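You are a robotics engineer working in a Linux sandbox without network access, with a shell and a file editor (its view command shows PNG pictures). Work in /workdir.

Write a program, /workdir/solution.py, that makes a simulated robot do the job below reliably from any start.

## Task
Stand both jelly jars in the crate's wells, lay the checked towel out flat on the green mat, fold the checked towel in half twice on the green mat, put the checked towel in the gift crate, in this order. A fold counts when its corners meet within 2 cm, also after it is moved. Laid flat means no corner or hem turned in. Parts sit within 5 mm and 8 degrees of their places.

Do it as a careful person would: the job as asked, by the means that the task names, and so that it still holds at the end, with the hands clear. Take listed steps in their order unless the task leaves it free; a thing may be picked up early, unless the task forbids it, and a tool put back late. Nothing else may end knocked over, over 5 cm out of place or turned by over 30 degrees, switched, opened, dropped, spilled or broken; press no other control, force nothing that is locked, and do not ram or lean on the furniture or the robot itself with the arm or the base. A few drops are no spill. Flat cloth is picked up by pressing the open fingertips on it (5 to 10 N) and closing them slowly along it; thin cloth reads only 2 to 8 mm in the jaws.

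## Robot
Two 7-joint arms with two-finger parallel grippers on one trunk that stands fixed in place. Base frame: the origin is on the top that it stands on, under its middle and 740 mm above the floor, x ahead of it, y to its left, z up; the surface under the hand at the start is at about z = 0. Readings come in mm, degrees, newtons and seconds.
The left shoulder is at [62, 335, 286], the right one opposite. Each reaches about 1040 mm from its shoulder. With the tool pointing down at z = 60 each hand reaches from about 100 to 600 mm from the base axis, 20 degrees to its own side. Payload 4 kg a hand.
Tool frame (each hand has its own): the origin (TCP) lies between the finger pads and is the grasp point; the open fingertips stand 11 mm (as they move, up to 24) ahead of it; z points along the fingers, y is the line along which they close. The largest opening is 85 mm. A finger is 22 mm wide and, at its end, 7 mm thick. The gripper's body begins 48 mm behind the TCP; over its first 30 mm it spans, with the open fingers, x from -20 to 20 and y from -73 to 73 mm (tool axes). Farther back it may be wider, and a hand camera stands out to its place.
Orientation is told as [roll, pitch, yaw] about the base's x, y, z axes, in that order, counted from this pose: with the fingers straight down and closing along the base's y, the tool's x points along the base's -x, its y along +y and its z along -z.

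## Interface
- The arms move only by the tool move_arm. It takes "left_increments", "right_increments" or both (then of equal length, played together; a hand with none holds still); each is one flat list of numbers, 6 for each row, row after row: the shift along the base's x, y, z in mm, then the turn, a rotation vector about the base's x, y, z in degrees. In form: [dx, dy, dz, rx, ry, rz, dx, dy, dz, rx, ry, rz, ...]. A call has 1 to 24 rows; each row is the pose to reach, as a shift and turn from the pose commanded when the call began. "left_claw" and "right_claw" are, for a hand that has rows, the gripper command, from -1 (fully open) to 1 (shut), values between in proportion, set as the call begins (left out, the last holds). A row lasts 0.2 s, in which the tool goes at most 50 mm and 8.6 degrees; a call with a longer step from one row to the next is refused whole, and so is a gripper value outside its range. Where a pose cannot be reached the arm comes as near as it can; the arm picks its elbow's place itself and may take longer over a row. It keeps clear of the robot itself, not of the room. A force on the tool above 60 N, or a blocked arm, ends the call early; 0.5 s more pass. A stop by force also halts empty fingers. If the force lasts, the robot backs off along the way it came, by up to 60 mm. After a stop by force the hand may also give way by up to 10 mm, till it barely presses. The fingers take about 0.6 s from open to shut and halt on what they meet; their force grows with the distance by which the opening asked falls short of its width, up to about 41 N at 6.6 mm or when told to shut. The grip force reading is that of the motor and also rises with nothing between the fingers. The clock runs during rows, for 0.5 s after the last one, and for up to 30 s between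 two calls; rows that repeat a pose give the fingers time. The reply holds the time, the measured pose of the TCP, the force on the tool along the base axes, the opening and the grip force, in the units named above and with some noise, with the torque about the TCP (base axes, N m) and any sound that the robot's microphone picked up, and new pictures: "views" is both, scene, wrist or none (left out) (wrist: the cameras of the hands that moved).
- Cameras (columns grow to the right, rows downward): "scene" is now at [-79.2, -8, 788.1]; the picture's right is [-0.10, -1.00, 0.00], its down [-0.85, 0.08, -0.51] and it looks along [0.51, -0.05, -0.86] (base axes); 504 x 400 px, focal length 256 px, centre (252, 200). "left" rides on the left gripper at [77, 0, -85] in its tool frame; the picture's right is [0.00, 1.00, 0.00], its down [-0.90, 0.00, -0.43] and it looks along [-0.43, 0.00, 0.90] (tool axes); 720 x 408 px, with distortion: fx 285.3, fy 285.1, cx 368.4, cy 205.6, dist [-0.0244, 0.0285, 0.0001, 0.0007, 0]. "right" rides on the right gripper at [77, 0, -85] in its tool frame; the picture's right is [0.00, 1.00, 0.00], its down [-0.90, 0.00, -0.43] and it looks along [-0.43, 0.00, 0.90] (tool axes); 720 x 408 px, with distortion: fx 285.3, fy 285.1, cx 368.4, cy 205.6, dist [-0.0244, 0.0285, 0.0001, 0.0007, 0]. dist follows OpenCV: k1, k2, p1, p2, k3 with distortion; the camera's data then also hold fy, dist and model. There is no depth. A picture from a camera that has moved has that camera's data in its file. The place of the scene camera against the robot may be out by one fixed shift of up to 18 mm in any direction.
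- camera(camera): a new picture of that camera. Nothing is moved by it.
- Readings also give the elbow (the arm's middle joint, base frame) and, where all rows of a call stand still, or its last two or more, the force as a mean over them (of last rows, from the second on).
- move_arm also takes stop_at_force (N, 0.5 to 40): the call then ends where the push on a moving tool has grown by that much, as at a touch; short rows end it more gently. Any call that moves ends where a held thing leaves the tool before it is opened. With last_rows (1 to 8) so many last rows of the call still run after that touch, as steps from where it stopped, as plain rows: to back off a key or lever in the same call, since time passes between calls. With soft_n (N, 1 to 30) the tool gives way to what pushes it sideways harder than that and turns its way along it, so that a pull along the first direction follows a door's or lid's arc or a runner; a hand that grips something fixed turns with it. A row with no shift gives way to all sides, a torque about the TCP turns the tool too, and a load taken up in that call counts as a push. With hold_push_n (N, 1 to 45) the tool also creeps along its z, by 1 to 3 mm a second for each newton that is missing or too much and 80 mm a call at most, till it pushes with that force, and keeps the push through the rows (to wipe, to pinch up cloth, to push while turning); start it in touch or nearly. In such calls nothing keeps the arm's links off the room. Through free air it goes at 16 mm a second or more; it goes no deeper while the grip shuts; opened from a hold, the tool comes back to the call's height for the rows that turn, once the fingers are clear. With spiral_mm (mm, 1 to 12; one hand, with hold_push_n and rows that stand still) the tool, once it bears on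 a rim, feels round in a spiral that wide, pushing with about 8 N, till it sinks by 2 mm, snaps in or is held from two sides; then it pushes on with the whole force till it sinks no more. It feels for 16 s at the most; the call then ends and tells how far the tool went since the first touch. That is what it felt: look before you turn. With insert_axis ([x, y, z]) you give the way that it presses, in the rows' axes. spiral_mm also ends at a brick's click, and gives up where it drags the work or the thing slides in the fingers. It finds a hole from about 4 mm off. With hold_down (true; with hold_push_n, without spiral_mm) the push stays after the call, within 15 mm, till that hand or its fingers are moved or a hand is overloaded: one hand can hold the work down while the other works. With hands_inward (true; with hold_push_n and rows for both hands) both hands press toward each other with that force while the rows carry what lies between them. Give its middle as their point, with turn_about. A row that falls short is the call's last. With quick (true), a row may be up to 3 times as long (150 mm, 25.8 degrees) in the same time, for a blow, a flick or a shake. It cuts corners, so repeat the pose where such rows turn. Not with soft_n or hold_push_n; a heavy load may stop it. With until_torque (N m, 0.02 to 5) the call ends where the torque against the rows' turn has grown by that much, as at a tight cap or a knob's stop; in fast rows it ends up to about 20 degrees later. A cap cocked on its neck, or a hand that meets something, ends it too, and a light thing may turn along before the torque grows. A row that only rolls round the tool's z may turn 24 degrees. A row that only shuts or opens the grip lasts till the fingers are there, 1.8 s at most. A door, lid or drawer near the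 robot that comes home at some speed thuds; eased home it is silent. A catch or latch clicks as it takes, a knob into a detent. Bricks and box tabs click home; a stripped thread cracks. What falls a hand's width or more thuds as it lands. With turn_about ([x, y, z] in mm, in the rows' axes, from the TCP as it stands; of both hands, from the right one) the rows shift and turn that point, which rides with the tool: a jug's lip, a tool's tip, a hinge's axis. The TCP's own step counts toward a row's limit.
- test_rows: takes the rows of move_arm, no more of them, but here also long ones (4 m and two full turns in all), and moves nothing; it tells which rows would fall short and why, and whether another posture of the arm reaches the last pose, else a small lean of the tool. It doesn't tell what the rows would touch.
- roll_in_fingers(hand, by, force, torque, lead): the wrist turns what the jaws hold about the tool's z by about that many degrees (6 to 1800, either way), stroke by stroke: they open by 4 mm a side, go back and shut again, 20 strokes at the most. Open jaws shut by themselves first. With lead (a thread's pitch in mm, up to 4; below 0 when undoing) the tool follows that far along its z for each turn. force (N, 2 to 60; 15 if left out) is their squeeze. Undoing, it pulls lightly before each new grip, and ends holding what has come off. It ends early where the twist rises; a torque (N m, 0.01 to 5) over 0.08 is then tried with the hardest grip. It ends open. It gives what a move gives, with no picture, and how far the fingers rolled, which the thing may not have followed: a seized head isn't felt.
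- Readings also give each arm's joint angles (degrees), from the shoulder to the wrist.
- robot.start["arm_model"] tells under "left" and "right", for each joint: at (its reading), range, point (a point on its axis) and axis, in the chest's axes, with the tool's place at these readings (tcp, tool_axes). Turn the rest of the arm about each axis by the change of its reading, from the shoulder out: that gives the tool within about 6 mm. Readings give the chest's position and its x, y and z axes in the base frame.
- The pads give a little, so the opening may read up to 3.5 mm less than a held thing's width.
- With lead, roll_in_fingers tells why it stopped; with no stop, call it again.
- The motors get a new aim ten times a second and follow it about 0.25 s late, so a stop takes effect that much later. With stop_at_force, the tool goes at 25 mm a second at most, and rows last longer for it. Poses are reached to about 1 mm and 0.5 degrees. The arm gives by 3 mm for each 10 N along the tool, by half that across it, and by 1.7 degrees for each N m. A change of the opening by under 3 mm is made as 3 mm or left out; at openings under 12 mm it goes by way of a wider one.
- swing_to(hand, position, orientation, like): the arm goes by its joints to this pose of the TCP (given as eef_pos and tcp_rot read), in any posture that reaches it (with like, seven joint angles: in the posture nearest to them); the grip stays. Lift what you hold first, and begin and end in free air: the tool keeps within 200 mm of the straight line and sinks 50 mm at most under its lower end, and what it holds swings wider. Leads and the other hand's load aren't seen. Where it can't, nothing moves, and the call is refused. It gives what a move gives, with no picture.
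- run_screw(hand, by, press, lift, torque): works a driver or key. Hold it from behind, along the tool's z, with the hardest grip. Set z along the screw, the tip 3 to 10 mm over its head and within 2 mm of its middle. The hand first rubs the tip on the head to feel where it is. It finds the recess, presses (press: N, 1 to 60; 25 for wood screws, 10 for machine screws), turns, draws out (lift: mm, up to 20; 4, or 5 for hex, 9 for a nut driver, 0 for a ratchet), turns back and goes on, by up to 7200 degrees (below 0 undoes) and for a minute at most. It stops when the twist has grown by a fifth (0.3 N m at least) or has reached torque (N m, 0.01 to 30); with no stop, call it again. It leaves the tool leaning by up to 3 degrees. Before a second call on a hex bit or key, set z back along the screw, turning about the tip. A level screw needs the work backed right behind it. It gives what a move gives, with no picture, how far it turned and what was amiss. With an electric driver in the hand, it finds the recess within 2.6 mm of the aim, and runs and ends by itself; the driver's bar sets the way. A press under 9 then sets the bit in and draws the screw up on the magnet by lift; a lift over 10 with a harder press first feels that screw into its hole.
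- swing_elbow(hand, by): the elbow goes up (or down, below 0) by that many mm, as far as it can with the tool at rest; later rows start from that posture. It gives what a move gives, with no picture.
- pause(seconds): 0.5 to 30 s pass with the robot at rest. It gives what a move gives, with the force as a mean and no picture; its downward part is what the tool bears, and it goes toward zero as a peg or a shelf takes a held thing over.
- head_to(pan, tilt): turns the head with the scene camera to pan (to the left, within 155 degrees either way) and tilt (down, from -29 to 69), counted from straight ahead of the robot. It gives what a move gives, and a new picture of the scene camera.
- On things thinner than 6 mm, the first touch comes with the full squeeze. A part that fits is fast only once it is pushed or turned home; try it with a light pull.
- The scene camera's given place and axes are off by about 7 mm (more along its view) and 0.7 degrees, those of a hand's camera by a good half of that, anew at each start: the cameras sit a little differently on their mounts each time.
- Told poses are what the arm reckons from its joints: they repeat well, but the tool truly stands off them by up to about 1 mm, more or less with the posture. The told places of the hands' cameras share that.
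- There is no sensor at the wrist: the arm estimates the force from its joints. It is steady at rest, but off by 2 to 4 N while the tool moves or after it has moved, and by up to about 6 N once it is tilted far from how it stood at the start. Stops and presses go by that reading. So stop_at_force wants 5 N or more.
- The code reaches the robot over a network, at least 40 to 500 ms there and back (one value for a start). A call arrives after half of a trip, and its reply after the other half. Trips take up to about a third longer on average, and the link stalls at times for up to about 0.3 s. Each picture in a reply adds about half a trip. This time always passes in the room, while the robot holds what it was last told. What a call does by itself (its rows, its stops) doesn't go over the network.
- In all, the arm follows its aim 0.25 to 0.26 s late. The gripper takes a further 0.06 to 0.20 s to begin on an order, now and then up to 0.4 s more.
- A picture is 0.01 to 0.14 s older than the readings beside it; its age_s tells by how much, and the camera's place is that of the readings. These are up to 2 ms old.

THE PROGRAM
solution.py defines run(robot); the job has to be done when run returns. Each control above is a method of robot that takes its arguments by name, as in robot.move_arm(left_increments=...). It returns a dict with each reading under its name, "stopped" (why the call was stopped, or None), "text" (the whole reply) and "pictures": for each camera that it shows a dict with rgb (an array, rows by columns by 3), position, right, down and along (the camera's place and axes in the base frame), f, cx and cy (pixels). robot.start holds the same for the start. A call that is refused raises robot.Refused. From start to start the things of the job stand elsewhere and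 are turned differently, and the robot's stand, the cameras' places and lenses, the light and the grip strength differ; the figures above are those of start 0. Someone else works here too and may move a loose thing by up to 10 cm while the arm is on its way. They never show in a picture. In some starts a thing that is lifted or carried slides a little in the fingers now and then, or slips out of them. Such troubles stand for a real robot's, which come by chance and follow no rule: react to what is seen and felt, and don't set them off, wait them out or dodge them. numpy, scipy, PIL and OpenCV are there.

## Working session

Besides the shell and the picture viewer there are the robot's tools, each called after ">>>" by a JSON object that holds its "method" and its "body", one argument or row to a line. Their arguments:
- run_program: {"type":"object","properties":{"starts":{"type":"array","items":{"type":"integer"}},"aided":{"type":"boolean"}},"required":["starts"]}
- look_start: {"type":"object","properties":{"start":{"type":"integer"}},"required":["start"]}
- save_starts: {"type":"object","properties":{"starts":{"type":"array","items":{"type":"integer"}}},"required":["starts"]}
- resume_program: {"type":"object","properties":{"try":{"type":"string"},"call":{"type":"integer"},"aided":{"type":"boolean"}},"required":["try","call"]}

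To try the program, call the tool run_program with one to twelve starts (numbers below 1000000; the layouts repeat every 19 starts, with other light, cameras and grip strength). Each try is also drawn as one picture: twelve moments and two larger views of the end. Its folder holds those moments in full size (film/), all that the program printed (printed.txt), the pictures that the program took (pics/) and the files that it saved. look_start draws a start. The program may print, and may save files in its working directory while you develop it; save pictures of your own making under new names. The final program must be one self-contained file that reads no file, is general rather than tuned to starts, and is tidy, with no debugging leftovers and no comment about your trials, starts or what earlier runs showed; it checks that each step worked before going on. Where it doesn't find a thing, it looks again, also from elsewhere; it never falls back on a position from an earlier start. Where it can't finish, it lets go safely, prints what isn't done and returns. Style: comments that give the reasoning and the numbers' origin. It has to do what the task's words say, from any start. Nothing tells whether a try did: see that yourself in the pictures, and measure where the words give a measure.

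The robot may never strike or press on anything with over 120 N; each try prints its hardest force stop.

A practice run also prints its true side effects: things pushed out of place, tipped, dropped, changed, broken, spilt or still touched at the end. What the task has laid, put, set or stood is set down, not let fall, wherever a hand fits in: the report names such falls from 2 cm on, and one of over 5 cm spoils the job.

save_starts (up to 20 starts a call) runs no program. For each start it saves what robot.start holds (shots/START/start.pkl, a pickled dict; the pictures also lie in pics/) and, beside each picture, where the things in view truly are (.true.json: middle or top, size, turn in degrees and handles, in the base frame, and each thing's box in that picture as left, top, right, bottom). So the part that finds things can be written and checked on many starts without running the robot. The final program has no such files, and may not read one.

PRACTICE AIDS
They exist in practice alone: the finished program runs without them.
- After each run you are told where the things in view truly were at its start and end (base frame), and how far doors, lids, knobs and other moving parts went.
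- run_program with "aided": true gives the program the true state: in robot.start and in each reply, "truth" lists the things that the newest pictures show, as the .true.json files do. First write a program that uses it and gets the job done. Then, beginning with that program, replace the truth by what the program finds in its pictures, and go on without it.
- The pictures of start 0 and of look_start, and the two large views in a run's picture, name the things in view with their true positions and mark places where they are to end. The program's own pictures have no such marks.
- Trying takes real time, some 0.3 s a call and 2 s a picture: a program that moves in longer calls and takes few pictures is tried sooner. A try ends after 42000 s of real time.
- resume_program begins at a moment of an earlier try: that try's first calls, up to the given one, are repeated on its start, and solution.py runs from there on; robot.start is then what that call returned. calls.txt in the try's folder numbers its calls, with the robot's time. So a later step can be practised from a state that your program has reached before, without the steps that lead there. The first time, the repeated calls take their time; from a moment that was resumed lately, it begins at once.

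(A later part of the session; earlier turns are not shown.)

```bash
cd /workdir; cat src/40_bench.py src/50_jars.py
```

```text
# ---------------------------------------------------------------- looking around

class Bench:
    """What is known of the table: the poses of mat and crate and the cameras' errors."""

    def __init__(self, arms):
        self.arms = arms
        self.mounts = {hand: np.zeros(6) for hand in HANDS}
        self.boxes, self.edge = {}, None

    @property
    def mat(self):
        return self.boxes[MAT]

    @property
    def crate(self):
        return self.boxes[CRATE]

    def view(self, camera):
        return View(self.arms.reading["pictures"][camera], camera, self.mounts.get(camera, np.zeros(6)))

    def look(self, poses):
        arms, openings = self.arms, dict.fromkeys(poses, OPEN)
        if not arms.try_move(arms.over(poses), openings, rest=1, views="wrist"):
            self.park()
            arms.move(arms.over(poses), openings, rest=1, views="wrist")
        return {hand: self.view(hand) for hand in poses}

    def parked(self, hand):
        """A pose high over the hand's own side, out of the other one's way and sight."""
        y = self.mat[1] + 130 if MAT in self.boxes else 0
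        return hand_pose((420, y + 290 * SIDE[hand]), 260, 90 * SIDE[hand])

    def aside(self):
        """A pose of the left hand that leaves the crate to the right one."""
        return hand_pose(self.crate[:2] + (130, 340), 300, 90)

    def park(self):
        for hand in HANDS:
            self.arms.swing(hand, self.parked(hand))

    def search(self, hand):
        """Views of a hand's half of the table from ever new places."""
        other, = set(HANDS) - {hand}
        for x, y in ((330, 280), (540, 280), (540, 40), (330, 40), (330, 480), (520, 480)):
            eye = camera_pose((x, y * SIDE[hand]), 430, 90 * SIDE[hand], 10)
            yield self.look({hand: eye, other: self.parked(other)})[hand]

    def find(self, kind, views, hand):
        """Take a box's pose from the first view in which its outline fits, looking on if need be."""
        for view in itertools.chain(views, self.search(hand)):
            if kind in self.boxes and self.refit(kind, self.boxes[kind], view):
                return
            if self.refit(kind, find_box(view, kind), view):
                return
        raise Setback("the mat or the crate is nowhere to be seen")

    def refit(self, kind, guess, view):
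        # Outline points are 8 mm apart, so this asks for 10 cm of edge in each direction.
        fresh = {kind: guess}
        if guess is None or fit_boxes([view], fresh)[kind] < 12:
            return False
        self.boxes.update(fresh)
        return True

    def survey(self):
        """Find mat and crate, then see each from the opposite side to correct the cameras."""
        self.park()
        views = self.look({hand: camera_pose((390, 270 * SIDE[hand]), 470, 0, 22) for hand in HANDS})
        self.find(MAT, [views["right"], views["left"]], "right")
        self.find(CRATE, [views["left"], views["right"]], "left")
        again = self.look({"left": camera_pose(self.crate[:2] + (150, 10), 380, 180, 8),
                           "right": camera_pose(self.mat[:2] + (170, -60), 380, -180, 8)})
        fitting = fit_boxes([*views.values(), *again.values()], self.boxes, self.mounts)
        self.find_edge([again["right"], views["right"]])
        note("survey", list(fitting.values()), self.mat, self.crate, self.mounts, self.edge)

    def find_edge(self, views):
        """Where, across the mat, the table ends on the right: its grey gives way to the brown floor."""
        guess = -MAT.size[1] / 2 - 48
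        points = placed(self.mat, [(x, guess) for x in range(0, 190, 8)])
        outward = np.tile(heading(self.mat[2] - 90), (len(points), 1))
        for view in itertools.chain(views, self.search("right")):
            shift, good = find_steps(view, (-1, 0, 1), points, outward, 0, 36, 0.1)
            if good.sum() > 10 and np.subtract(*np.percentile(shift[good], (75, 25))) < 3:
                self.edge = guess - np.median(shift[good])
                return
        raise Setback("the table's edge is nowhere to be seen")

    def look_at_crate(self):
        """A view of the crate, which is found anew in it, as it may have been moved."""
        eye = camera_pose(placed(self.crate, (150, 60)), 420, 180, 12)
        view = self.look({"left": eye, "right": self.parked("right")})["left"]
        self.find(CRATE, [view], "left")
        return view

    def look_in_bay(self):
        """What lies of the towel in the crate. From here the bay just fits between the picture's top and the fingers."""
        bay = np.r_[placed(self.crate, BAY_MIDDLE), self.crate[2]]
        view = self.look({"right": camera_pose(placed(bay, (32, 0)), 315, bay[2], 20), "left": self.aside()})["right"]
        return TowelInBay(view, bay[:2], CRATE_FLOOR + 8, bay)

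    def clear_of_crate(self, pose):
        """Whether fingertips, gripper body and camera stay off the crate and its jars."""
        tcp, axes = tool_frame(pose)
        hull = [(0, y, FINGER) for y in (-30, 30)] + [(0, y, -48) for y in (-73, 73)]
        hull += [(CAMERA[0] + 15, y, CAMERA[2] + 15) for y in (-45, 0, 45)]
        points = tcp + np.array(hull) @ axes.T
        local = local_to(self.crate, points[:, :2])
        on_crate = (np.abs(local) < CRATE.size / 2 + 18).all(1) & (points[:, 2] < CRATE.height + 12)
        on_jar = (dist(local[:, None], WELLS).min(1) < JAR_RADIUS + 25) & (points[:, 2] < JAR_HEIGHT + 20)
        return not (on_crate | on_jar).any()

    def framing(self, hand, points):
        """The lowest camera pose that shows the points between the picture's top and the fingers."""
        options = []
        for turn, pitch in itertools.product((0, 90, 180), (26, 20, 12, 4, -4)):
            yaw = turn * SIDE[hand]
            local = local_to(np.array([0, 0, yaw]), points)
            low, high = local.min(0), local.max(0)
            top, bottom = np.tan(np.radians(np.array([-34, 6.5]) + CAMERA_TILT - pitch))
            height = max((high - low)[0] / (bottom - top), (high - low)[1] / 2.1, 340)
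            place = placed(np.array([0, 0, yaw]), (low[0] - top * height, (low + high)[1] / 2))
            pose = camera_pose(place, height, yaw, pitch)
            cost = height + 0.4 * abs(yaw - self.arms.pose(hand)[3]) + 1.5 * (26 - pitch)
            cramped = wrist_offset(hand, pose)[0] < 80 or not in_reach(hand, pose)
            options.append((cost + 1000 * cramped, len(options), pose))
        for _, _, pose in sorted(options):
            if self.arms.can_follow(self.arms.over({hand: pose, "left": self.parked("left")})):
                return pose
        raise Setback("no camera can be brought over the towel")

    def towel_in(self, view, centre, z):
        """The crate's wood and the floor beside the table have much the towel's colour."""
        floor = np.r_[placed(self.mat, (0, self.edge - 500)), self.mat[2]], (2000, 1000)
        return Towel(view, centre, z, [(self.crate, CRATE.size + 24), floor])

    def look_at_towel(self, expected, z=3.0):
        """The towel, whole, where the points `expected` say or wherever else it lies."""
        elsewhere = self.search("right")
        for _ in range(8):
            if expected is None:
                view, centre = next(elsewhere, None), self.mat[:2] + (150, 0)
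                if view is None:
                    break
            else:
                view = self.look({"right": self.framing("right", expected),
                                  "left": self.parked("left")})["right"]
                centre = np.mean(expected, 0)
            towel = self.towel_in(view, centre, z)
            if towel.area < 0.05 * TOWEL_LONG * TOWEL_SHORT:
                expected = None
            elif towel.cut.any() or expected is None:
                beyond = towel.line - left_of(towel.tangent) * np.where(towel.cut, 70, 25)[:, None]
                expected = beyond
            else:
                self.park()
                return towel
        raise Setback("the towel is nowhere to be seen whole")


# ---------------------------------------------------------------- the jars

def round_fallen(xy, z, yaw, lean):
    """The pose that has the axis of a lying jar 15 mm up the pads, at this place."""
    pose = hand_pose(xy, z, yaw, lean)
    pose[:3] += 15 * tool_frame(pose)[1][:, 2]
    return pose


class Jars:
    """Stands the jars in the wells with the left hand."""

    def __init__(self, bench):
        self.bench, self.arms = bench, bench.arms

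    def take_stock(self):
        """The numbers of the wells that have no jar in them, and the places of the
        loose jars that stand and of those that lie."""
        bench = self.bench
        first = bench.look_at_crate()
        wells = placed(bench.crate, WELLS)
        seated = find_lids(first, JAR_HEIGHT + CRATE_FLOOR)
        # A jar has 3 mm of play in its well; one that stands on the rim seems far further off.
        empty = [i for i, well in enumerate(wells) if all(dist(well, lid) > 7 for lid in seated)]
        filled = np.delete(wells, empty, 0)
        loose, fallen = [], []
        for view in itertools.chain([first], bench.search("left") if empty else []):
            loose += [lid for lid in find_lids(view, JAR_HEIGHT)
                      if all(dist(lid, known) > 30 for known in [*filled, *loose])]
            if len(loose) >= len(empty):
                return empty, loose, []
            fallen += [pose[:2] for pose in find_fallen(view)]
        # Seen from the side, a standing jar shows its jelly too.
        return empty, loose, [place for place in fallen if all(dist(place, lid) > 40 for lid in [*filled, *loose])]

    def stand_both(self):
        for _ in range(10):
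            empty, loose, fallen = self.take_stock()
            if not empty:
                return
            if not loose + fallen:
                break
            wells = placed(self.bench.crate, WELLS)
            jar = min(loose or fallen, key=lambda place: dist(place, wells[empty[0]]))
            others = [place for place in loose if place is not jar] + list(np.delete(wells, empty, 0))
            try:
                if loose:
                    self.pick(jar, others + fallen)
                    self.seat(empty[0], others + fallen)
                else:
                    self.stand_up(self.pick_fallen(jar), others)
            except Setback as setback:
                print("Trying a jar again:", setback)
            self.let_go()
        raise Setback("a jar is not in its well")

    def grasp_pose(self, jar, others):
        """The hand faces the shoulder unless that brings a finger close to another jar."""
        facing = 180 + bearing(jar - SHOULDERS["left"][:2])
        options = []
        for yaw in (facing + np.array([0, -30, 30, -60, 60, -90, 90])).clip(40, 250):
            pose = level_pose("left", jar, JAR_GRASP, yaw)
            fingers = jar + np.outer([-55, 55], left_of(heading(yaw)))
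            room = min([dist(fingers, other).min() for other in others] + [JAR_RADIUS + 35])
            if pose is not None:
                # It is the pads, not the leaning fingers' tips, that go round the jar's axis.
                pose[:2] += jar - tool_frame(pose)[0][:2]
                options.append((np.hypot(*pose[4:]) / 4 - room, len(options), pose))
        if not options:
            raise Setback("a jar is out of reach")
        return min(options)[2]

    def pick(self, jar, others):
        """Come down over the jar by stages and look at each, as it may have been moved."""
        arms = self.arms
        # The open tips stand 12 mm short of the shut ones, so at `close` they are 16 mm over the lid.
        high, near, close = 260, 160, JAR_HEIGHT + 4
        height, dazzled = near, False
        for _ in range(9):
            pose = shifted(self.grasp_pose(jar, others), z=height)
            arms.move({"left": [pose]} if height == close else arms.over({"left": pose}),
                      {"left": OPEN}, rest=1, views="wrist")
            lids = [lid for lid in find_lids(self.bench.view("left"), JAR_HEIGHT) if dist(lid, jar) < 125
                    and all(dist(lid, other) > 25 for other in others)]
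            if not lids:
                if height == high:
                    break
                # From close by, glare can hide the lid; the next look tells if it is still there.
                height, dazzled = (near, True) if height == close else (high, dazzled)
                continue
            lid = min(lids, key=lambda place: dist(place, jar))
            moved, jar = dist(lid, jar), lid
            if moved < 8 and (height == close or dazzled):
                return self.grasp(self.grasp_pose(jar, others))
            height = close if moved < 25 else near
        raise Setback("the jar is not where it was seen")

    def grasp(self, pose):
        self.arms.move({"left": [shifted(pose, z=JAR_HEIGHT + 2)]})
        if not self.arms.move({"left": [pose]}, stop_at_force=12):
            raise Setback("the fingers met something on the way down")
        self.shut()

    def shut(self):
        self.arms.move({"left": []}, {"left": 0}, rest=3)
        self.check_grip()

    def holds(self):
        """The jaws read a little under the jar's width, and less round its lid."""
        return -7 < self.arms.width("left") - 2 * JAR_RADIUS < 3

    def check_grip(self):
        if not self.holds():
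            raise Setback("the jar is not between the fingers")

    def clearance(self, start, end, others):
        """How high a jar is carried: over the crate's walls, or over a jar that is in the way."""
        crowded = any(dist(np.linspace(start, end, 40), other).min() < 85 for other in others)
        return (JAR_HEIGHT + CRATE_FLOOR if crowded else CRATE.height) + JAR_SLIDE

    def seat(self, number, others):
        arms, bench = self.arms, self.bench
        start, width = arms.pose("left"), arms.width("left")
        well = placed(bench.crate, WELLS[number])
        clearance = self.clearance(start[:2], well, others)

        def above(place, z):
            # The lean is kept, in the hand's own frame, so that the jar stays upright.
            turn = 180 + bench.crate[2] - start[3]
            pivot = np.array([0, 0, turn])
            grip = placed(pivot, start[:2] - tool_frame(start)[0][:2])
            return hand_pose(place + grip, start[2] + z, start[3] + turn, placed(pivot, start[4:]))

        arms.move({"left": [shifted(start, z=start[2] + clearance)]}, step=30)
        self.check_grip()
        arms.move({"left": [above(well, clearance)]}, step=25)
        # The jaws centre the jar across the well, but along the fingers it may sit askew.
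        for nudge in (0, -3.5, 3.5):
            self.check_grip()
            aim = well + nudge * heading(bench.crate[2])
            arms.move({"left": [above(aim, CRATE.height + JAR_SLIDE)]}, rest=1)
            arms.move({"left": [above(aim, CRATE_FLOOR - 8)]}, step=8, stop_at_force=8)
            # The jar is narrower at the top, so the jaws tell when it has slid down in them.
            slid = arms.width("left") < width - 1.5
            if arms.pose("left")[2] - start[2] < CRATE.height - (3 if slid else 17):
                return
            arms.move({"left": [above(aim, CRATE.height + JAR_SLIDE)]})
        arms.move({"left": [above(well, clearance), shifted(start, z=start[2] + clearance)]}, step=25)
        raise Setback("the jar does not go into its well")

    def look_at_fallen(self, place):
        """The pose of a lying jar as seen from right above, once it has stopped rolling."""
        for _ in range(5):
            view = self.bench.look({"left": camera_pose(place, 300, 90, 10)})["left"]
            poses = [pose for pose in find_fallen(view) if dist(pose[:2], place) < 125]
            if not poses:
                break
            pose = min(poses, key=lambda pose: dist(pose[:2], place))
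            if dist(pose[:2], place) < 4:
                return pose
            place = pose[:2]
        raise Setback("the jar does not lie where it was seen")

    def pick_fallen(self, place):
        """Take a lying jar from above. Returns by how much its lid's bearing differs from the hand's yaw."""
        arms, jar = self.arms, self.look_at_fallen(place)
        note("fallen", jar)
        yaw = min(wrapped(jar[2] + np.array([0, 180]), 130), key=lambda yaw: abs(yaw - 130))
        point, across = placed(jar, (FALLEN_GRASP - JELLY_MIDDLE, 0)), left_of(heading(yaw))
        lean = 1.2 * leaned_into_reach("left", hand_pose(point, 0, yaw))[4:]
        pose = round_fallen(point, JAR_RADIUS, yaw, lean)
        # Jaws that are only a little wider than the jar cannot get round a crate wall with it.
        arms.move(arms.over({"left": shifted(pose, z=2 * JAR_RADIUS + 12)}), {"left": 2 * JAR_RADIUS + 8})
        for _ in range(3):
            arms.move({"left": [pose]}, step=10, stop_at_force=10)
            here = arms.pose("left")
            if here[2] < pose[2] + 5:
                self.shut()
                return wrapped(jar[2] - yaw)
            # A finger stands on what the jar has rolled against. The torque tells
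            # which, and on its way off that thing the finger rolls the jar clear.
            note("torque", arms.reading["left_torque"], across)
            pose = shifted(pose, -20 * np.sign(left_of(arms.reading["left_torque"][:2]) @ across) * across)
            arms.move({"left": [shifted(here, z=here[2] + 6), shifted(pose, z=here[2] + 6)]}, step=6)
        raise Setback("the fingers cannot get round the jar")

    def stand_up(self, lid_from_yaw, others):
        """Lay the jar on the empty mat, grip it anew with the hand leaning over its lid,
        and lean as far the other way. Across the line from the shoulder the arm can do both."""
        arms, start = self.arms, self.arms.pose("left")
        spot = placed(self.bench.mat, (120, 160))
        lid = bearing(spot - SHOULDERS["left"][:2]) + 90
        yaw = wrapped(lid - lid_from_yaw, 130)
        floor = MAT.height + JAR_RADIUS
        lying = round_fallen(spot, floor - 5, yaw, start[4:] @ heading(start[3]) * heading(yaw))
        high = start[2] + self.clearance(start[:2], spot, others)
        arms.move({"left": [shifted(start, z=high), shifted(lying, z=high), shifted(lying, z=lying[2] + 25)]}, step=25)
        self.check_grip()
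        arms.move({"left": [lying]}, step=8, stop_at_force=8)
        arms.move({"left": []}, {"left": 72}, rest=2)
        over_lid = 45 * heading(lid)
        arms.move({"left": [round_fallen(spot, floor, yaw, lean) for lean in np.linspace(lying[4:], over_lid, 6)]})
        self.shut()
        # The jar's bottom rim swings 57 mm from the grip.
        arms.move({"left": [round_fallen(spot, MAT.height + 68, yaw, part * over_lid) for part in np.linspace(1, -1, 12)]},
                  step=15)
        self.check_grip()
        arms.move({"left": [round_fallen(spot, MAT.height + FALLEN_GRASP - 10, yaw, -over_lid)]}, step=8, stop_at_force=8)

    def let_go(self):
        """Stand a jar that is still held on whatever is below it, open, and rise."""
        arms = self.arms
        if self.holds() and arms.pose("left")[2] > JAR_GRASP + CRATE_FLOOR + 3:
            arms.try_move({"left": [shifted(arms.pose("left"), z=JAR_GRASP - 4)]}, step=8, stop_at_force=8)
        arms.try_move({"left": []}, {"left": 78}, rest=2)
        arms.try_move({"left": [shifted(arms.pose("left"), z=TRAVEL)]})
```

```bash
cd /workdir; cat src/30_arms.py src/70_run.py; cat dev/j1.py dev/b4.py
```

```text
# ---------------------------------------------------------------- moving the arms

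def hand_pose(xy, z, yaw, lean=(0, 0)):
    """A pose is the place of the shut fingertips, the hand's yaw, and how far the
    wrist leans from upright towards x and y. The fingers close across the yaw's heading."""
    return np.array([xy[0], xy[1], z, yaw, lean[0], lean[1]], float)


def shifted(pose, by=(0, 0), z=None):
    return hand_pose(pose[:2] + by, pose[2] if z is None else z, pose[3], pose[4:])


def tool_frame(pose):
    lean = Rotation.from_rotvec([-pose[5], pose[4], 0], degrees=True)
    axes = (lean * Rotation.from_euler("z", pose[3], degrees=True)).as_matrix() @ FINGERS_DOWN
    return pose[:3] - FINGER * axes[:, 2], axes


def camera_pose(xy, z, yaw, pitch):
    """The pose that puts a hand's camera at a place; at CAMERA_TILT it looks straight down."""
    pose = hand_pose((0, 0), 0, yaw, pitch * heading(yaw))
    tcp, axes = tool_frame(pose)
    pose[:3] = np.r_[xy, z] - tcp - axes @ CAMERA
    return pose


def wrist_offset(hand, pose):
    """The way from the shoulder to the wrist, whose length the elbow limits."""
    lean = np.radians(np.hypot(*pose[4:]))
    up = np.r_[np.sin(lean) * unit(pose[4:]), np.cos(lean)]
    return pose[:3] + (FINGER + WRIST) * up - SHOULDERS[hand]


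def in_reach(hand, pose, margin=6):
    span = np.linalg.norm(wrist_offset(hand, pose))
    return NEAREST + margin < span < FARTHEST - margin


def leaned_into_reach(hand, pose):
    pose = pose.copy()
    while not in_reach(hand, pose, 0) and np.hypot(*pose[4:]) < 55:
        offset = wrist_offset(hand, pose)
        step = unit(offset[:2]) * (0.5 if np.linalg.norm(offset) < 2 * NEAREST else -0.5)
        pose[4:] += step
        if step @ offset[:2] < 0 and np.linalg.norm(offset[:2]) < 50:
            break
    return pose


def level_pose(hand, xy, z, yaw):
    """The most upright pose in reach that keeps both fingertips level, or None.
    Leaning far towards the camera's side would lower the camera onto the table."""
    for lean in sorted(range(-24 - int(z / 2.5), 46), key=abs):
        pose = hand_pose(xy, z, yaw, lean * heading(yaw))
        if in_reach(hand, pose):
            return pose
    return None


def gap_between(poses):
    """The room between the two hands, each taken as the balls of HAND_HULL."""
    left, right = (tcp + HAND_HULL[:, :3] @ axes.T for tcp, axes in map(tool_frame, poses.values()))
    return (dist(left[:, None], right) - HAND_HULL[:, 3:] - HAND_HULL[:, 3]).min()


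def subdivided(ways, step, turn):
    """Waypoints (hands by points by 6) with points put in between, in step for all hands."""
    points = [ways[:, 0]]
    for a, b in zip(np.moveaxis(ways[:, :-1], 1, 0), np.moveaxis(ways[:, 1:], 1, 0)):
        angle = np.abs(b[:, 3] - a[:, 3]) + dist(a[:, 4:], b[:, 4:])
        count = int(max(dist(a[:, :3], b[:, :3]).max() / step, angle.max() / turn)) + 1
        points += list(np.linspace(a, b, count + 1)[1:])
    return np.stack(points, 1)


def increments(frames, origin):
    """Rows for the robot. Turns are counted on past half a circle, so that the
    way from row to row is the short one."""
    rows, last = [], np.zeros(3)
    for tcp, axes in frames:
        turn = Rotation.from_matrix(axes @ origin[1].T).as_rotvec(degrees=True)
        last = min(turn, turn - 360 * unit(turn), key=lambda option: dist(option, last))
        rows += [*(tcp - origin[0]), *last]
    return [float(value) for value in rows]


HAND_HULL = np.array([(0, 0, z, 48) for z in range(-90, -340, -40)]
                     + [(0, y, -55, 25) for y in (-42, 0, 42)] + [(75, 0, -95, 30)], float)
ELBOW_OUT = {"left": [-10, 25, -45, 90, 18, 75, 55], "right": [-45, 25, -50, 90, 22, 75, 55]}


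class Arms:
    """Moves the hands along paths: a dict that gives a list of poses for each hand."""

    def __init__(self, robot):
        self.robot, self.reading = robot, robot.start

    def frame(self, hand):
        turn = Rotation.from_euler("xyz", self.reading[hand + "_tcp_rot"], degrees=True)
        return np.array(self.reading[hand + "_eef_pos"], float), turn.as_matrix() @ FINGERS_DOWN

    def pose(self, hand):
        tcp, axes = self.frame(hand)
        tip, up = tcp + FINGER * axes[:, 2], -axes[:, 2]
        lean = unit(up[:2]) * np.degrees(np.arccos(min(up[2], 1)))
        upright = Rotation.from_rotvec([lean[1], -lean[0], 0], degrees=True).apply(-axes[:, 0])
        return hand_pose(tip, tip[2], wrapped(bearing(upright), 130 * SIDE[hand]), lean)

    def width(self, hand):
        return self.reading[hand + "_grip_width"]

    def force(self, hand):
        return self.reading[hand + "_contact_force"][2]

    def rows(self, paths, step, turn):
        """The poses of each hand row by row, leaned where the arm needs it."""
        count = max(map(len, paths.values())) + 1
        ways = [[self.pose(hand), *path] for hand, path in paths.items()]
        ways = subdivided(np.array([way + way[-1:] * (count - len(way)) for way in ways]), step, turn)
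        for hand, way in zip(paths, ways):
            way[1:] = np.reshape([leaned_into_reach(hand, pose) for pose in way[1:]], (-1, 6))
        return dict(zip(paths, subdivided(ways, step, turn)[:, 1:]))

    def can_follow(self, paths):
        step = 120
        while max(map(len, (rows := self.rows(paths, step, step / 2)).values())) > 24:
            step *= 1.3
        try:
            reply = self.robot.test_rows(**{
                hand + "_increments": increments(map(tool_frame, way), self.frame(hand))
                for hand, way in rows.items()})
        except self.robot.Refused:
            return False
        return "fall short" not in reply["text"]

    def move(self, paths, openings=None, step=45, rest=0, views=None, **options):
        """Follow the paths, at most `step` mm a row, then stand for `rest` rows. The
        openings are set at the outset. Returns False where a guarded move is stopped."""
        rows = self.rows({hand: path or [self.pose(hand)] for hand, path in paths.items()}, step, 8.2)
        frames = {hand: [tool_frame(pose) for pose in [*way, *way[-1:].repeat(rest, 0)]]
                  for hand, way in rows.items()}
        origins = {hand: self.frame(hand) for hand in paths}
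        for hand, opening in (openings or {}).items():
            options[hand + "_claw"] = 1 - 2 * opening / OPEN
        count = max(map(len, frames.values()))
        for first in range(0, count, 24):
            for hand, way in frames.items():
                options[hand + "_increments"] = increments(way[first:first + 24], origins[hand])
                origins[hand] = way[first:first + 24][-1]
            if views and first + 24 >= count:
                options["views"] = views
            self.reading = self.robot.move_arm(**options)
            if self.reading["stopped"] and not ("hold_push_n" in options and "left the tool" in self.reading["stopped"]):
                if "stop_at_force" in options:
                    return False
                raise Setback(self.reading["stopped"])
        if "hold_push_n" not in options:
            for hand, way in rows.items():
                # The first move after a press ends a few mm off in height.
                if (np.abs(self.pose(hand) - way[-1]) > (8, 8, 15, 6, 6, 6)).any():
                    raise Setback(f"the {hand} hand fell short")
        return True

    def press(self, hands, force, **options):
        """Creep down until each hand bears on what is below it. The push outlasts the call."""
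        for _ in range(3):
            self.move(dict.fromkeys(hands, []), rest=5, hold_push_n=force, **options)
            if all(self.force(hand) > force - 2 for hand in hands):
                return

    def try_move(self, *args, **options):
        """For the way out of a setback, where a further stop is no reason to stay."""
        try:
            return self.move(*args, **options)
        except (Setback, self.robot.Refused):
            return False

    def swing(self, hand, pose):
        """Go to a pose with the elbow up and outward. Rows let it drift, in the end
        into the other arm's way or round behind the shoulder."""
        tcp, axes = tool_frame(pose)
        turn = Rotation.from_matrix(axes @ FINGERS_DOWN).as_euler("xyz", degrees=True)
        drift = np.subtract(self.reading[hand + "_joint angles"], ELBOW_OUT[hand])[:3]
        if dist(tcp, self.frame(hand)[0]) > 10 or np.abs(drift).max() > 30:
            try:
                self.reading = self.robot.swing_to(hand=hand, position=tcp.tolist(),
                                                   orientation=turn.tolist(), like=ELBOW_OUT[hand])
            except self.robot.Refused:
                self.try_move(self.over({hand: pose}))

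    def over(self, poses):
        """Paths that rise clear of jars and cloth, cross over and come down to the poses."""
        paths = {}
        for hand, pose in poses.items():
            start, end = (shifted(p, z=max(p[2], TRAVEL)) for p in (self.pose(hand), pose))
            # The turn is over before the hands come close to each other.
            paths[hand] = [start, np.r_[0.3 * start[:3] + 0.7 * end[:3], end[3:]], end, pose]
        return paths


PRESS, TAUT = 7, 7
FOLD_MIDDLE = 8.0
V = {"grip": (18, 35, 90, 50, None), "lays": 30, "aside1": 3, "end by": 5, "end out": 6, "square": 15, "rounds": 5}
DEV_VIEWS = DEV_SCENE = None


def note(*words):
    pass


def fold_into_crate(cloth):
    """Spread, fold and stow the towel; whatever does not come off is begun anew from wherever it then lies."""
    bench = cloth.bench
    expected = placed(bench.mat, [(x, y) for x in (110, 460) for y in (-250, 130)])
    for rounds_left in reversed(range(V["rounds"])):
        folder = Folder(cloth, cloth.spread(expected))
        try:
            for step in (folder.fold_lengthwise, folder.fold_across, folder.draw_to_edge, folder.stow):
                step()
            return
        except Setback as setback:
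            if not rounds_left:
                raise
            print("Beginning the towel again:", setback)
            expected = cloth.let_go() or step == folder.stow and cloth.clear_bay() or folder.towel.line


def run(robot):
    bench = Bench(Arms(robot))
    jars, cloth = Jars(bench), Cloth(bench)
    try:
        bench.survey()
        jars.stand_both()
        fold_into_crate(cloth)
        bench.park()
        jars.stand_both()
    except Setback as setback:
        print("Not done:", setback)
    cloth.let_go()
# lay one jar on its side somewhere, then let the program recover
CASES = {  # layout: (place relative to the crate, bearing of the fall)
 0: ((270, 20), 0), 1: ((-20, 136), 0), 2: ((-60, 0), 60), 3: ((-80, 150), 200), 4: ((230, -60), 250), 5: ((250, 130), 130),
 7: ((60, 139), 180), 8: ((260, 60), 300), 10: ((207, -20), 90), 11: ((20, 170), 270), 14: ((280, 0), 180), 16: ((0, -60), 180), 9: ((270, 100), 100)}
def setup(k):
    _S["cap"] = 1500; _S["layout"] = k
def _run(robot):
    bench = Bench(Arms(robot)); jars = Jars(bench); arms = bench.arms
    bench.survey()
    rel, fall = CASES[_S["layout"]]
    empty, loose, _ = jars.take_stock()
    jars.pick(loose[0], loose[1:]); jars.seat(0, loose[1:]); jars.let_go()
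    empty, loose, _ = jars.take_stock()
    jars.pick(loose[0], [])
    start = arms.pose("left")
    yaw = min(wrapped(fall + np.array([0, 180]), 130), key=lambda y: abs(y - 130))
    spot = placed(bench.crate, rel); floor = 5 * (abs(rel[1]) < 90 and rel[0] < 100)
    own = start[4:] @ heading(start[3]) * heading(yaw)
    up = hand_pose(spot, 160, yaw, own); tilt = own + 44 * heading(fall)
    arms.try_move({"left": [shifted(start, z=160), up, hand_pose(spot, 120, yaw, tilt), hand_pose(spot, 70, yaw, tilt)]}, step=30)
    arms.try_move({"left": [hand_pose(spot, 35, yaw, tilt)]}, step=10, stop_at_force=8)
    arms.try_move({"left": []}, {"left": 85}, rest=1)
    arms.try_move({"left": [shifted(arms.pose("left"), z=160)]})
    show = Jars.take_stock
    def take_stock(self):
        r = show(self)
        J = [(t["centre"], t["tilt"], t["yaw"]) for t in arms.reading.get("truth") or [] if "jar" in t["name"]]
        _log("STOCK", r, J); _S["sum"].append(f"stock {len(r[0])},{len(r[1])},{len(r[2])}")
        return r
    Jars.take_stock = take_stock
    try: jars.stand_both()
    except Setback as s: print("Not done", s)
def setup(k):
    global DEV_VIEWS, DEV_SCENE
    DEV_VIEWS, DEV_SCENE = "wrist", None
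    _S["cap"] = 5300
_stow = Folder.stow
def stow(self):
    _S["cap"] += 400
    try: _stow(self)
    finally:
        c = np.array(_S["truth"]["checked towel"]["own_corners"], float); _S["sum"].append(f"END {dist(c[:, None], c).max():.0f}")
Folder.stow = stow
_reach = Folder.check_reach
def check_reach(self, *a):
    try: _reach(self, *a)
    except Setback: _S["sum"].append("REACH?")
Folder.check_reach = check_reach
```

```bash
cd /workdir; cat src/60_cloth.py
```

```text
# ---------------------------------------------------------------- handling the towel

class Grip:
    """A pinch: the fingers come down `opening` apart round `centre`, in line with
    `inward`. The outer finger does the travelling, so that the rest of the towel
    stays as it lies, and the pinch ends where the inner finger came down."""

    def __init__(self, centre, inward, opening, slide=None):
        self.centre, self.inward, self.opening = centre, unit(inward), opening
        self.slide = opening / 2 if slide is None else slide
        self.point = centre + self.inward * self.slide

    def yaws(self, hand, turn=0):
        """The yaws that close along this grip and leave the wrist room to turn."""
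        yaws = wrapped(bearing(self.inward) + np.array([-90, 90]), 130 * SIDE[hand])
        return [yaw for yaw in yaws
                if all(-12 <= angle * SIDE[hand] <= 285 for angle in (yaw, yaw + turn))]


def corner_grip(corner, along, across, kind):
    a, c, angle, opening, slide = kind
    along, across = unit(along), unit(across)
    x, y = heading(angle)
    return Grip(corner + a * along + c * across, x * along + y * across, opening, slide)


def tip_grip(tip, other):
    if tip.quality < 0.3:
        return Grip(tip.point + 34 * tip.inward, tip.inward, 48, 0)
    along, across = sorted(tip.hems, key=lambda hem: -hem @ (other.point - tip.point))
    return corner_grip(tip.point + max(tip.gap - 5, 0) * tip.inward, along, across, V["grip"])


def touching(pose, by=0.0):
    """The pose with the fingers' lower edge `by` mm over the mat."""
    return shifted(pose, z=MAT.height + by + 11 * np.sin(np.radians(np.hypot(*pose[4:]))))


def near_hem(mat):
    """Where the near hem is to lie along the mat: far enough out for the right hand
    to work beside its own arm's foot, near enough for the far hem to be on the mat."""
    return max(-125.0, 118 - mat[0])


class Lay:
    """The plan for lifting the towel by two tips and laying it out.

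    It is laid further out than its place on the mat, where both hands can get
    at any part of it, and from where it can be slid home."""

    def __init__(self, bench, towel, tips):
        self.mat = bench.mat
        left, right = tips["left"], tips["right"]
        self.grips = {"left": tip_grip(left, right), "right": tip_grip(right, left)}
        chord = self.grips["right"].point - self.grips["left"].point
        self.span = np.linalg.norm(chord)
        self.turn = wrapped(self.mat[2] - 90 - bearing(chord))
        self.inset = np.mean([abs((self.grips[h].point - tips[h].point) @ left_of(unit(chord)))
                              for h in HANDS])
        length = dist(left.point, right.point)
        corners = [p.quality > 0.3 and p.hem_towards(q) is not None for p, q in ((left, right), (right, left))]
        self.drop = TOWEL_SHORT if length > TOWEL_SHORT + 35 else TOWEL_LONG
        side = TOWEL_LONG + TOWEL_SHORT - self.drop
        whole = all(corners) and length > TOWEL_SHORT - 35
        self.widest = min(self.span + side - length + 20 if whole else TOWEL_LONG, TOWEL_LONG)
        self.leftmost = 200 if corners[0] else 165
        # Laid with the body trailing on the side where it lay, the held hem ends
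        # the same way up as it was pinched, and unfolds when the fingers open.
        middle = (left.point + right.point) / 2
        ahead = (towel.plan.xy[towel.mask].mean(0) - middle) @ left_of(chord) > 0
        hemmed = any(corners) or towel.hem_between(left.point, right.point) > 0.4 * length
        self.way = -1 if ahead and hemmed else 1
        self.finishing = whole and self.drop == TOWEL_SHORT and self.way > 0

    def options(self):
        """Pairs of pinch poses, the least awkward first."""
        options = []
        if abs(self.turn) > 115:  # the arms would have to cross
            return options
        for yaws in itertools.product(*(self.grips[hand].yaws(hand, self.turn) for hand in HANDS)):
            poses = {hand: level_pose(hand, self.grips[hand].centre, 0, yaw)
                     for hand, yaw in zip(HANDS, yaws)}
            self.yaws = {hand: yaw + self.turn for hand, yaw in zip(HANDS, yaws)}
            ends = self.ends(self.span + 20)
            every = [*poses.values(), *ends.values()]
            if any(pose is None for pose in every):
                continue
            if min(map(gap_between, (poses, self.pinched(poses), self.held(0, 0, self.span)))) > 10:
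                cost = sum(np.hypot(*pose[4:]) + 0.1 * abs(abs(pose[3]) - 120) for pose in every)
                options.append((cost + 0.5 * abs(self.turn), poses))
        return options

    def pinched(self, poses):
        return {hand: shifted(pose, self.grips[hand].point - pose[:2]) for hand, pose in poses.items()}

    def held(self, x, z, span, middle=None):
        """The hands' poses with the towel held across the mat, x from its middle."""
        if middle is None:
            middle = FOLD_MIDDLE if self.drop == TOWEL_SHORT else max(self.leftmost - span / 2, FOLD_MIDDLE)
        return {hand: hand_pose(placed(self.mat, (x, middle + SIDE[hand] * span / 2)), z, self.yaws[hand])
                for hand in HANDS}

    def near(self):
        """Where along the mat the near edge is to come to lie."""
        return (300 if self.drop == TOWEL_SHORT else 255) - self.mat[0]

    def stations(self):
        """Where along the mat the hands set out and where they end. They go further
        than the towel is long, so that its lower end is dragged straight."""
        if self.way < 0:
            return min(self.near() + self.drop + 100, 690 - self.mat[0]), self.near() + self.inset
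        return 175 - self.mat[0], self.near() + self.drop - self.inset

    def hanging(self):
        return self.drop - self.inset + 35

    def lifting(self, poses):
        """Up, then over to the start, turning as one rigid pair."""
        goal = self.held(self.stations()[0], self.hanging(), self.span, FOLD_MIDDLE)
        start, end = (np.mean([pair[hand][:2] for hand in HANDS], 0) for pair in (poses, goal))
        paths = {}
        for hand, pose in poses.items():
            paths[hand] = [shifted(pose, z=60)]
            for part in (0.25, 0.5, 0.75, 1):
                pivot = np.r_[start + part * (end - start), part * self.turn]
                paths[hand].append(hand_pose(
                    placed(pivot, pose[:2] - start), 60 + np.sin(part * np.pi / 2) * (goal[hand][2] - 60),
                    pose[3] + part * self.turn, pose[4:] * (1 - part)))
        return paths

    def ends(self, span):
        return {hand: level_pose(hand, pose[:2], 0, pose[3])
                for hand, pose in self.held(self.stations()[1], 0, span).items()}

    def laying(self, span):
        """A shallow first leg sweeps the bottom hem back as it lands, then 45 degrees
        down lay the cloth without slack."""
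        start, end = self.stations()
        paths = {}
        for hand, last in self.ends(span).items():
            if last is None:
                last = leaned_into_reach(hand, self.held(end, 0, span)[hand])
            legs = ((start, self.hanging()), (start + 0.3 * (end - start), self.hanging() - 75),
                    (end - self.way * 25, 32))
            paths[hand] = [self.held(x, z, span)[hand] for x, z in legs]
            paths[hand][-1][4:] = last[4:]
            paths[hand] += [shifted(touching(last, 20), self.way * 6 * heading(self.mat[2])),
                            touching(last, 5)]
        return paths


class Cloth:
    """Spreads, folds and stows the towel."""

    def __init__(self, bench):
        self.bench, self.arms = bench, bench.arms
        self.tried = []

    def holds(self, hands):
        return all(self.arms.width(hand) > 1 for hand in hands)

    def pinch(self, grips, poses):
        """Press the open fingertips on the cloth, close them, and lift a little."""
        arms = self.arms
        arms.move(arms.over({hand: shifted(pose, z=70) for hand, pose in poses.items()}),
                  {hand: grip.opening for hand, grip in grips.items()})
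        missing = list(grips)
        for deeper in (0, 7):
            arms.move({hand: [shifted(touching(poses[hand], 5), deeper * grips[hand].inward)]
                       for hand in missing}, {hand: grips[hand].opening for hand in missing}, step=35)
            arms.press(missing, PRESS)
            arms.move({hand: [shifted(arms.pose(hand), grips[hand].slide * grips[hand].inward)]
                       for hand in missing}, step=10, hold_push_n=PRESS)
            arms.move(dict.fromkeys(missing, []), dict.fromkeys(missing, 0), rest=3, hold_push_n=PRESS)
            for _ in missing:
                # The call ends early if the cloth slips from one of the hands.
                if arms.try_move({hand: [shifted(arms.pose(hand), z=28)] for hand in missing}, step=15):
                    break
            missing = [hand for hand in grips if not self.holds([hand])]
            if not missing:
                return
        raise Setback("the fingers shut on nothing")

    def smooth_out(self, grips, turn):
        """Undo a pinch the way it was made: press down and open along the cloth."""
        arms = self.arms
        arms.move(dict.fromkeys(grips, []), rest=3, hold_push_n=PRESS - 2)
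        arms.move({hand: [shifted(arms.pose(hand), placed(np.array([0, 0, turn]), -grip.slide * grip.inward))]
                   for hand, grip in grips.items()},
                  {hand: grip.opening + 6 for hand, grip in grips.items()}, step=10, rest=2,
                  hold_push_n=PRESS - 2)
        arms.move({hand: [shifted(arms.pose(hand), z=60)] for hand in grips}, step=30, views=DEV_VIEWS)

    def choose_lay(self, towel, anew):
        """The most promising lay that the arms can follow, and the poses for its pinches. A
        lay leaves the held side across the mat, so to begin `anew` is to take a side along it."""
        options = []
        pairs = [(score, a, b) for score, a, b in ranked_pairs(towel) if not any(
            dist(np.sort([a.point, b.point], 0), failed).max() < 25 for failed in self.tried)]
        if anew:
            pairs = [(score, a, b) for score, a, b in pairs
                     if abs(unit(b.point - a.point) @ heading(self.bench.mat[2])) > 0.8] or pairs
        for score, a, b in pairs[:16]:
            for pair in ((a, b), (b, a)):
                lay = Lay(self.bench, towel, dict(zip(HANDS, pair)))
                options += [(0.6 * cost - score - 300 * lay.finishing, lay, poses, pair) for cost, poses in lay.options()
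                            if all(map(self.bench.clear_of_crate, poses.values()))]
        for cost, lay, poses, (a, b) in sorted(options, key=lambda option: option[0])[:30]:
            lay.yaws = {hand: pose[3] + lay.turn for hand, pose in poses.items()}
            ok = self.arms.can_follow(joined(self.arms.over(poses), lay.lifting(lay.pinched(poses)), lay.laying(lay.span + 20)))
            note("option", round(-cost), a.point.round(), round(a.quality, 1), b.point.round(), round(b.quality, 1), "turn", round(lay.turn), "way", str(lay.way) + "F" * int(lay.finishing),
                 "drop", lay.drop, "yaws", [round(p[3]) for p in poses.values()], ok)
            if ok:
                self.tried.append(np.sort([a.point, b.point], 0))
                return lay, poses
        return None, None

    def lay_out(self, towel, anew):
        """Lift the towel by the best two tips, pull it taut and lay it out. Returns
        points round the place where it should now lie."""
        arms = self.arms
        lay, poses = self.choose_lay(towel, anew)
        if lay is None:
            return self.drag_to_mat(towel)
        self.pinch(lay.grips, poses)
        now = {hand: arms.pose(hand) for hand in HANDS}
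        lay.span = dist(now["left"][:2], now["right"][:2])
        arms.move(lay.lifting(now))
        apart = unit(arms.pose("left")[:2] - arms.pose("right")[:2]) * max(lay.widest - lay.span, 4) / 2
        arms.move({hand: [shifted(arms.pose(hand), SIDE[hand] * apart)] for hand in HANDS},
                  step=5, stop_at_force=TAUT, views=DEV_SCENE)
        if not self.holds(HANDS):
            raise Setback("the towel slipped from the fingers")
        span = max(dist(arms.pose("left")[:2], arms.pose("right")[:2]) - 5, lay.span)
        note("span", lay.span, span, lay.widest)
        if span > TOWEL_SHORT + 20:
            lay.drop = min(lay.drop, TOWEL_SHORT)
        arms.move(lay.laying(span), step=35)
        self.smooth_out(lay.grips, lay.turn)
        self.tried.clear()
        sides = (-250, 260) if span > 300 else (-100 - span / 2, 260)
        return placed(lay.mat, [(lay.near() + x, y) for x in (-35, lay.drop + 20) for y in sides])

    def drag_to_mat(self, towel):
        """Where two hands cannot get at the towel, one draws it out over the mat."""
        arms, bench = self.arms, self.bench
        middle = towel.line.mean(0)
        for tip in sorted(towel.tips(), key=lambda tip: -dist(tip.point, middle) - 300 * tip.quality):
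            grip = Grip(tip.point + 34 * tip.inward, tip.inward, 48, 0)
            if any(dist(tip.point, failed).max() < 25 for failed in self.tried):
                continue
            for hand in HANDS[::-1]:
                for yaw in grip.yaws(hand):
                    pose = level_pose(hand, grip.centre, 0, yaw)
                    if pose is None or not bench.clear_of_crate(pose):
                        continue
                    if arms.can_follow(joined(arms.over({hand: pose}), self.trailing(hand, pose))):
                        self.tried.append(np.array([tip.point] * 2))
                        self.pinch({hand: grip}, {hand: pose})
                        return self.trail(hand)
        self.tried.clear()
        raise Setback("no part of the towel is in reach")

    def trailing(self, hand, pose):
        """The way of one hand that lays the towel down in a line along the middle of the mat."""
        y = self.bench.mat[1] + 60
        return {hand: [shifted(pose, z=max(pose[2], 300)), hand_pose((260, y), 420, pose[3]),
                       hand_pose((640, y), 30, pose[3])]}

    def trail(self, hand):
        arms = self.arms
        other, = set(HANDS) - {hand}
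        arms.move(arms.over({other: self.bench.parked(other)}))
        arms.move(self.trailing(hand, arms.pose(hand)), step=35)
        arms.move({hand: []}, {hand: 45}, rest=2)
        return [(x, self.bench.mat[1] + y) for x in (200, 680) for y in (-120, 240)]

    def clear_bay(self):
        """Take the towel back out of the crate, if that is where it lies."""
        arms, bench = self.arms, self.bench
        if bench.look_in_bay().area == 0:
            bench.park()
            return None
        grip = Grip(placed(bench.crate, BAY_MIDDLE), heading(bench.crate[2]), 48, 0)
        self.pinch({"right": grip}, level_pair({"right": grip.centre}, 0, {"right": bench.crate[2] - 90}))
        arms.move({"right": [shifted(arms.pose("right"), z=TOWEL_LONG)]}, step=35)
        arms.move({"right": [hand_pose((420, bench.mat[1] + 60), TOWEL_LONG, -90)]}, step=35)
        return self.trail("right")

    def can_slide(self, towel):
        """Whether the towel is all but flat, with a good long hem facing the robot and room to go."""
        right, _, _, left = local_to(self.bench.mat, towel.quad())
        good = [tip for tip in towel.tips() if tip.quality > 0.7]
        return (towel.area > 0.86 * TOWEL_LONG * TOWEL_SHORT and abs(dist(left, right) - TOWEL_LONG) < 20
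                and abs(bearing(left - right) - 90) < 15 and abs(left[1] + right[1]) / 2 < 70
                and near_hem(self.bench.mat) + 60 < min(left[0], right[0]) and max(left[0], right[0]) < 130
                and all(any(dist(tip.point, corner) < 15 for tip in good) for corner in towel.quad()[[0, 3]]))

    def slide_home(self, towel):
        """A pinch leaves the hem that it held tucked under. Fingertips pressed on the opposite hem
        slide the towel to its place, which rolls the tuck out, and they leave no mark themselves."""
        arms, mat = self.arms, self.bench.mat
        right, _, _, left = towel.quad()
        start = np.r_[(left + right) / 2, bearing(left - right) - 90]
        goal = np.r_[placed(mat, (near_hem(mat), FOLD_MIDDLE)), mat[2]]
        spots = {hand: (30, SIDE[hand] * (dist(left, right) / 2 - 38)) for hand in HANDS}
        ends = level_pair({hand: placed(goal, (30, SIDE[hand] * (TOWEL_LONG / 2 - 33))) for hand in HANDS}, 0,
                          {hand: 40 * SIDE[hand] for hand in HANDS})
        poses = {hand: hand_pose(placed(start, spots[hand]), 0, end[3], end[4:]) for hand, end in ends.items()}
        arms.move(arms.over({hand: shifted(pose, z=70) for hand, pose in poses.items()}), dict.fromkeys(HANDS, 20))
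        arms.move({hand: [touching(pose, 5)] for hand, pose in poses.items()}, step=35)
        # What a hand reads before it touches is missing from its press. It gives 0.3 mm a newton.
        deeper = {hand: 0.5 + 0.3 * np.clip(arms.force(hand), 0, 5) for hand in HANDS}
        arms.press(HANDS, PRESS + 1)
        # The hands part a little, first of all: a slack hem catches on the mat and rolls under.
        taut = {hand: shifted(poses[hand], placed(start, (30, SIDE[hand] * (TOWEL_LONG / 2 - 36))) - poses[hand][:2])
                for hand in HANDS}
        arms.move({hand: [shifted(pose, z=arms.pose(hand)[2] - deeper[hand]) for pose in (taut[hand], end)]
                   for hand, end in ends.items()}, step=10, views=DEV_VIEWS)
        arms.move({hand: [shifted(arms.pose(hand), z=60)] for hand in HANDS}, step=30)
        return placed(goal, [(x, y) for x in (-30, TOWEL_SHORT + 25) for y in (-250, 250)])

    def misfit(self, towel, size):
        """How far the outline is from a rectangle of this size that lies along the
        mat's sides: the worst error of a side, and the most that a corner lacks."""
        corners = towel.quad()
        sides = dist(corners, np.roll(corners, -1, 0))
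        lacking = [dist(towel.line, corner).min() for corner in corners]
        note("quad", corners.round().tolist(), "sides", sides, "lacking", np.array(lacking),
             "area", round(towel.area / size[0] / size[1], 3))
        return np.abs(sides - np.tile(size, 2)).max(), max(lacking)

    def lies_flat(self, towel):
        sides, corner = self.misfit(towel, (TOWEL_SHORT, TOWEL_LONG))
        on_mat = (np.abs(local_to(self.bench.mat, towel.quad())) < MAT.size / 2 + 2).all()
        if sides > 12 or corner > 12.5 or not on_mat or towel.hemmed() < 0.95:
            return False
        # A ripple takes the checks along with the corner; a turned-in corner falls short of them.
        gaps = [dist(towel.line, towel.top_corner(k, towel.first_stripes(k))).min() for k in range(4)]
        note("gaps", np.array(gaps))
        return max(gaps) < 11.5

    def spread(self, expected):
        """Lay the towel out until it is flat on the mat. A fold that runs straight down
        from the hands can survive any number of lays, so without progress another side is taken."""
        best, idle = 0, 0
        for _ in range(V["lays"]):
            towel = self.bench.look_at_towel(expected)
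            note("towel", towel)
            if self.lies_flat(towel):
                return towel
            best, idle = (towel.area, 0) if towel.area > 1.03 * best else (best, idle + 1)
            try:
                if self.can_slide(towel):
                    expected = self.slide_home(towel)
                else:
                    anew = idle >= 3
                    if anew: note("anew")
                    best = 0 if anew else best
                    expected = self.lay_out(towel, anew)
            except Setback as setback:
                print("Trying the towel again:", setback)
                expected, best = self.let_go() or towel.line, 0
        raise Setback("the towel does not lie flat")

    def let_go(self):
        """Lay down whatever cloth is held, away from the table's edges, open, and rise."""
        arms, expected = self.arms, None
        poses = {hand: arms.pose(hand) for hand in HANDS if 1 < arms.width(hand) < 15}
        try:
            if len(poses) == 1 and min(pose[2] for pose in poses.values()) > 60:
                expected = self.trail(*poses)
            elif poses and min(pose[2] for pose in poses.values()) > 60:
                arms.move(joined(carried(poses, np.array([520, self.bench.mat[1] + FOLD_MIDDLE]), 0, 30)), step=35)
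        except (Setback, arms.robot.Refused) as setback:
            print("Letting go here:", setback)
        if poses:
            arms.try_move(dict.fromkeys(poses, []), dict.fromkeys(poses, 45), rest=2)
        arms.try_move({hand: [shifted(arms.pose(hand), z=max(arms.pose(hand)[2], TRAVEL))] for hand in HANDS})
        self.bench.park()
        return expected
```

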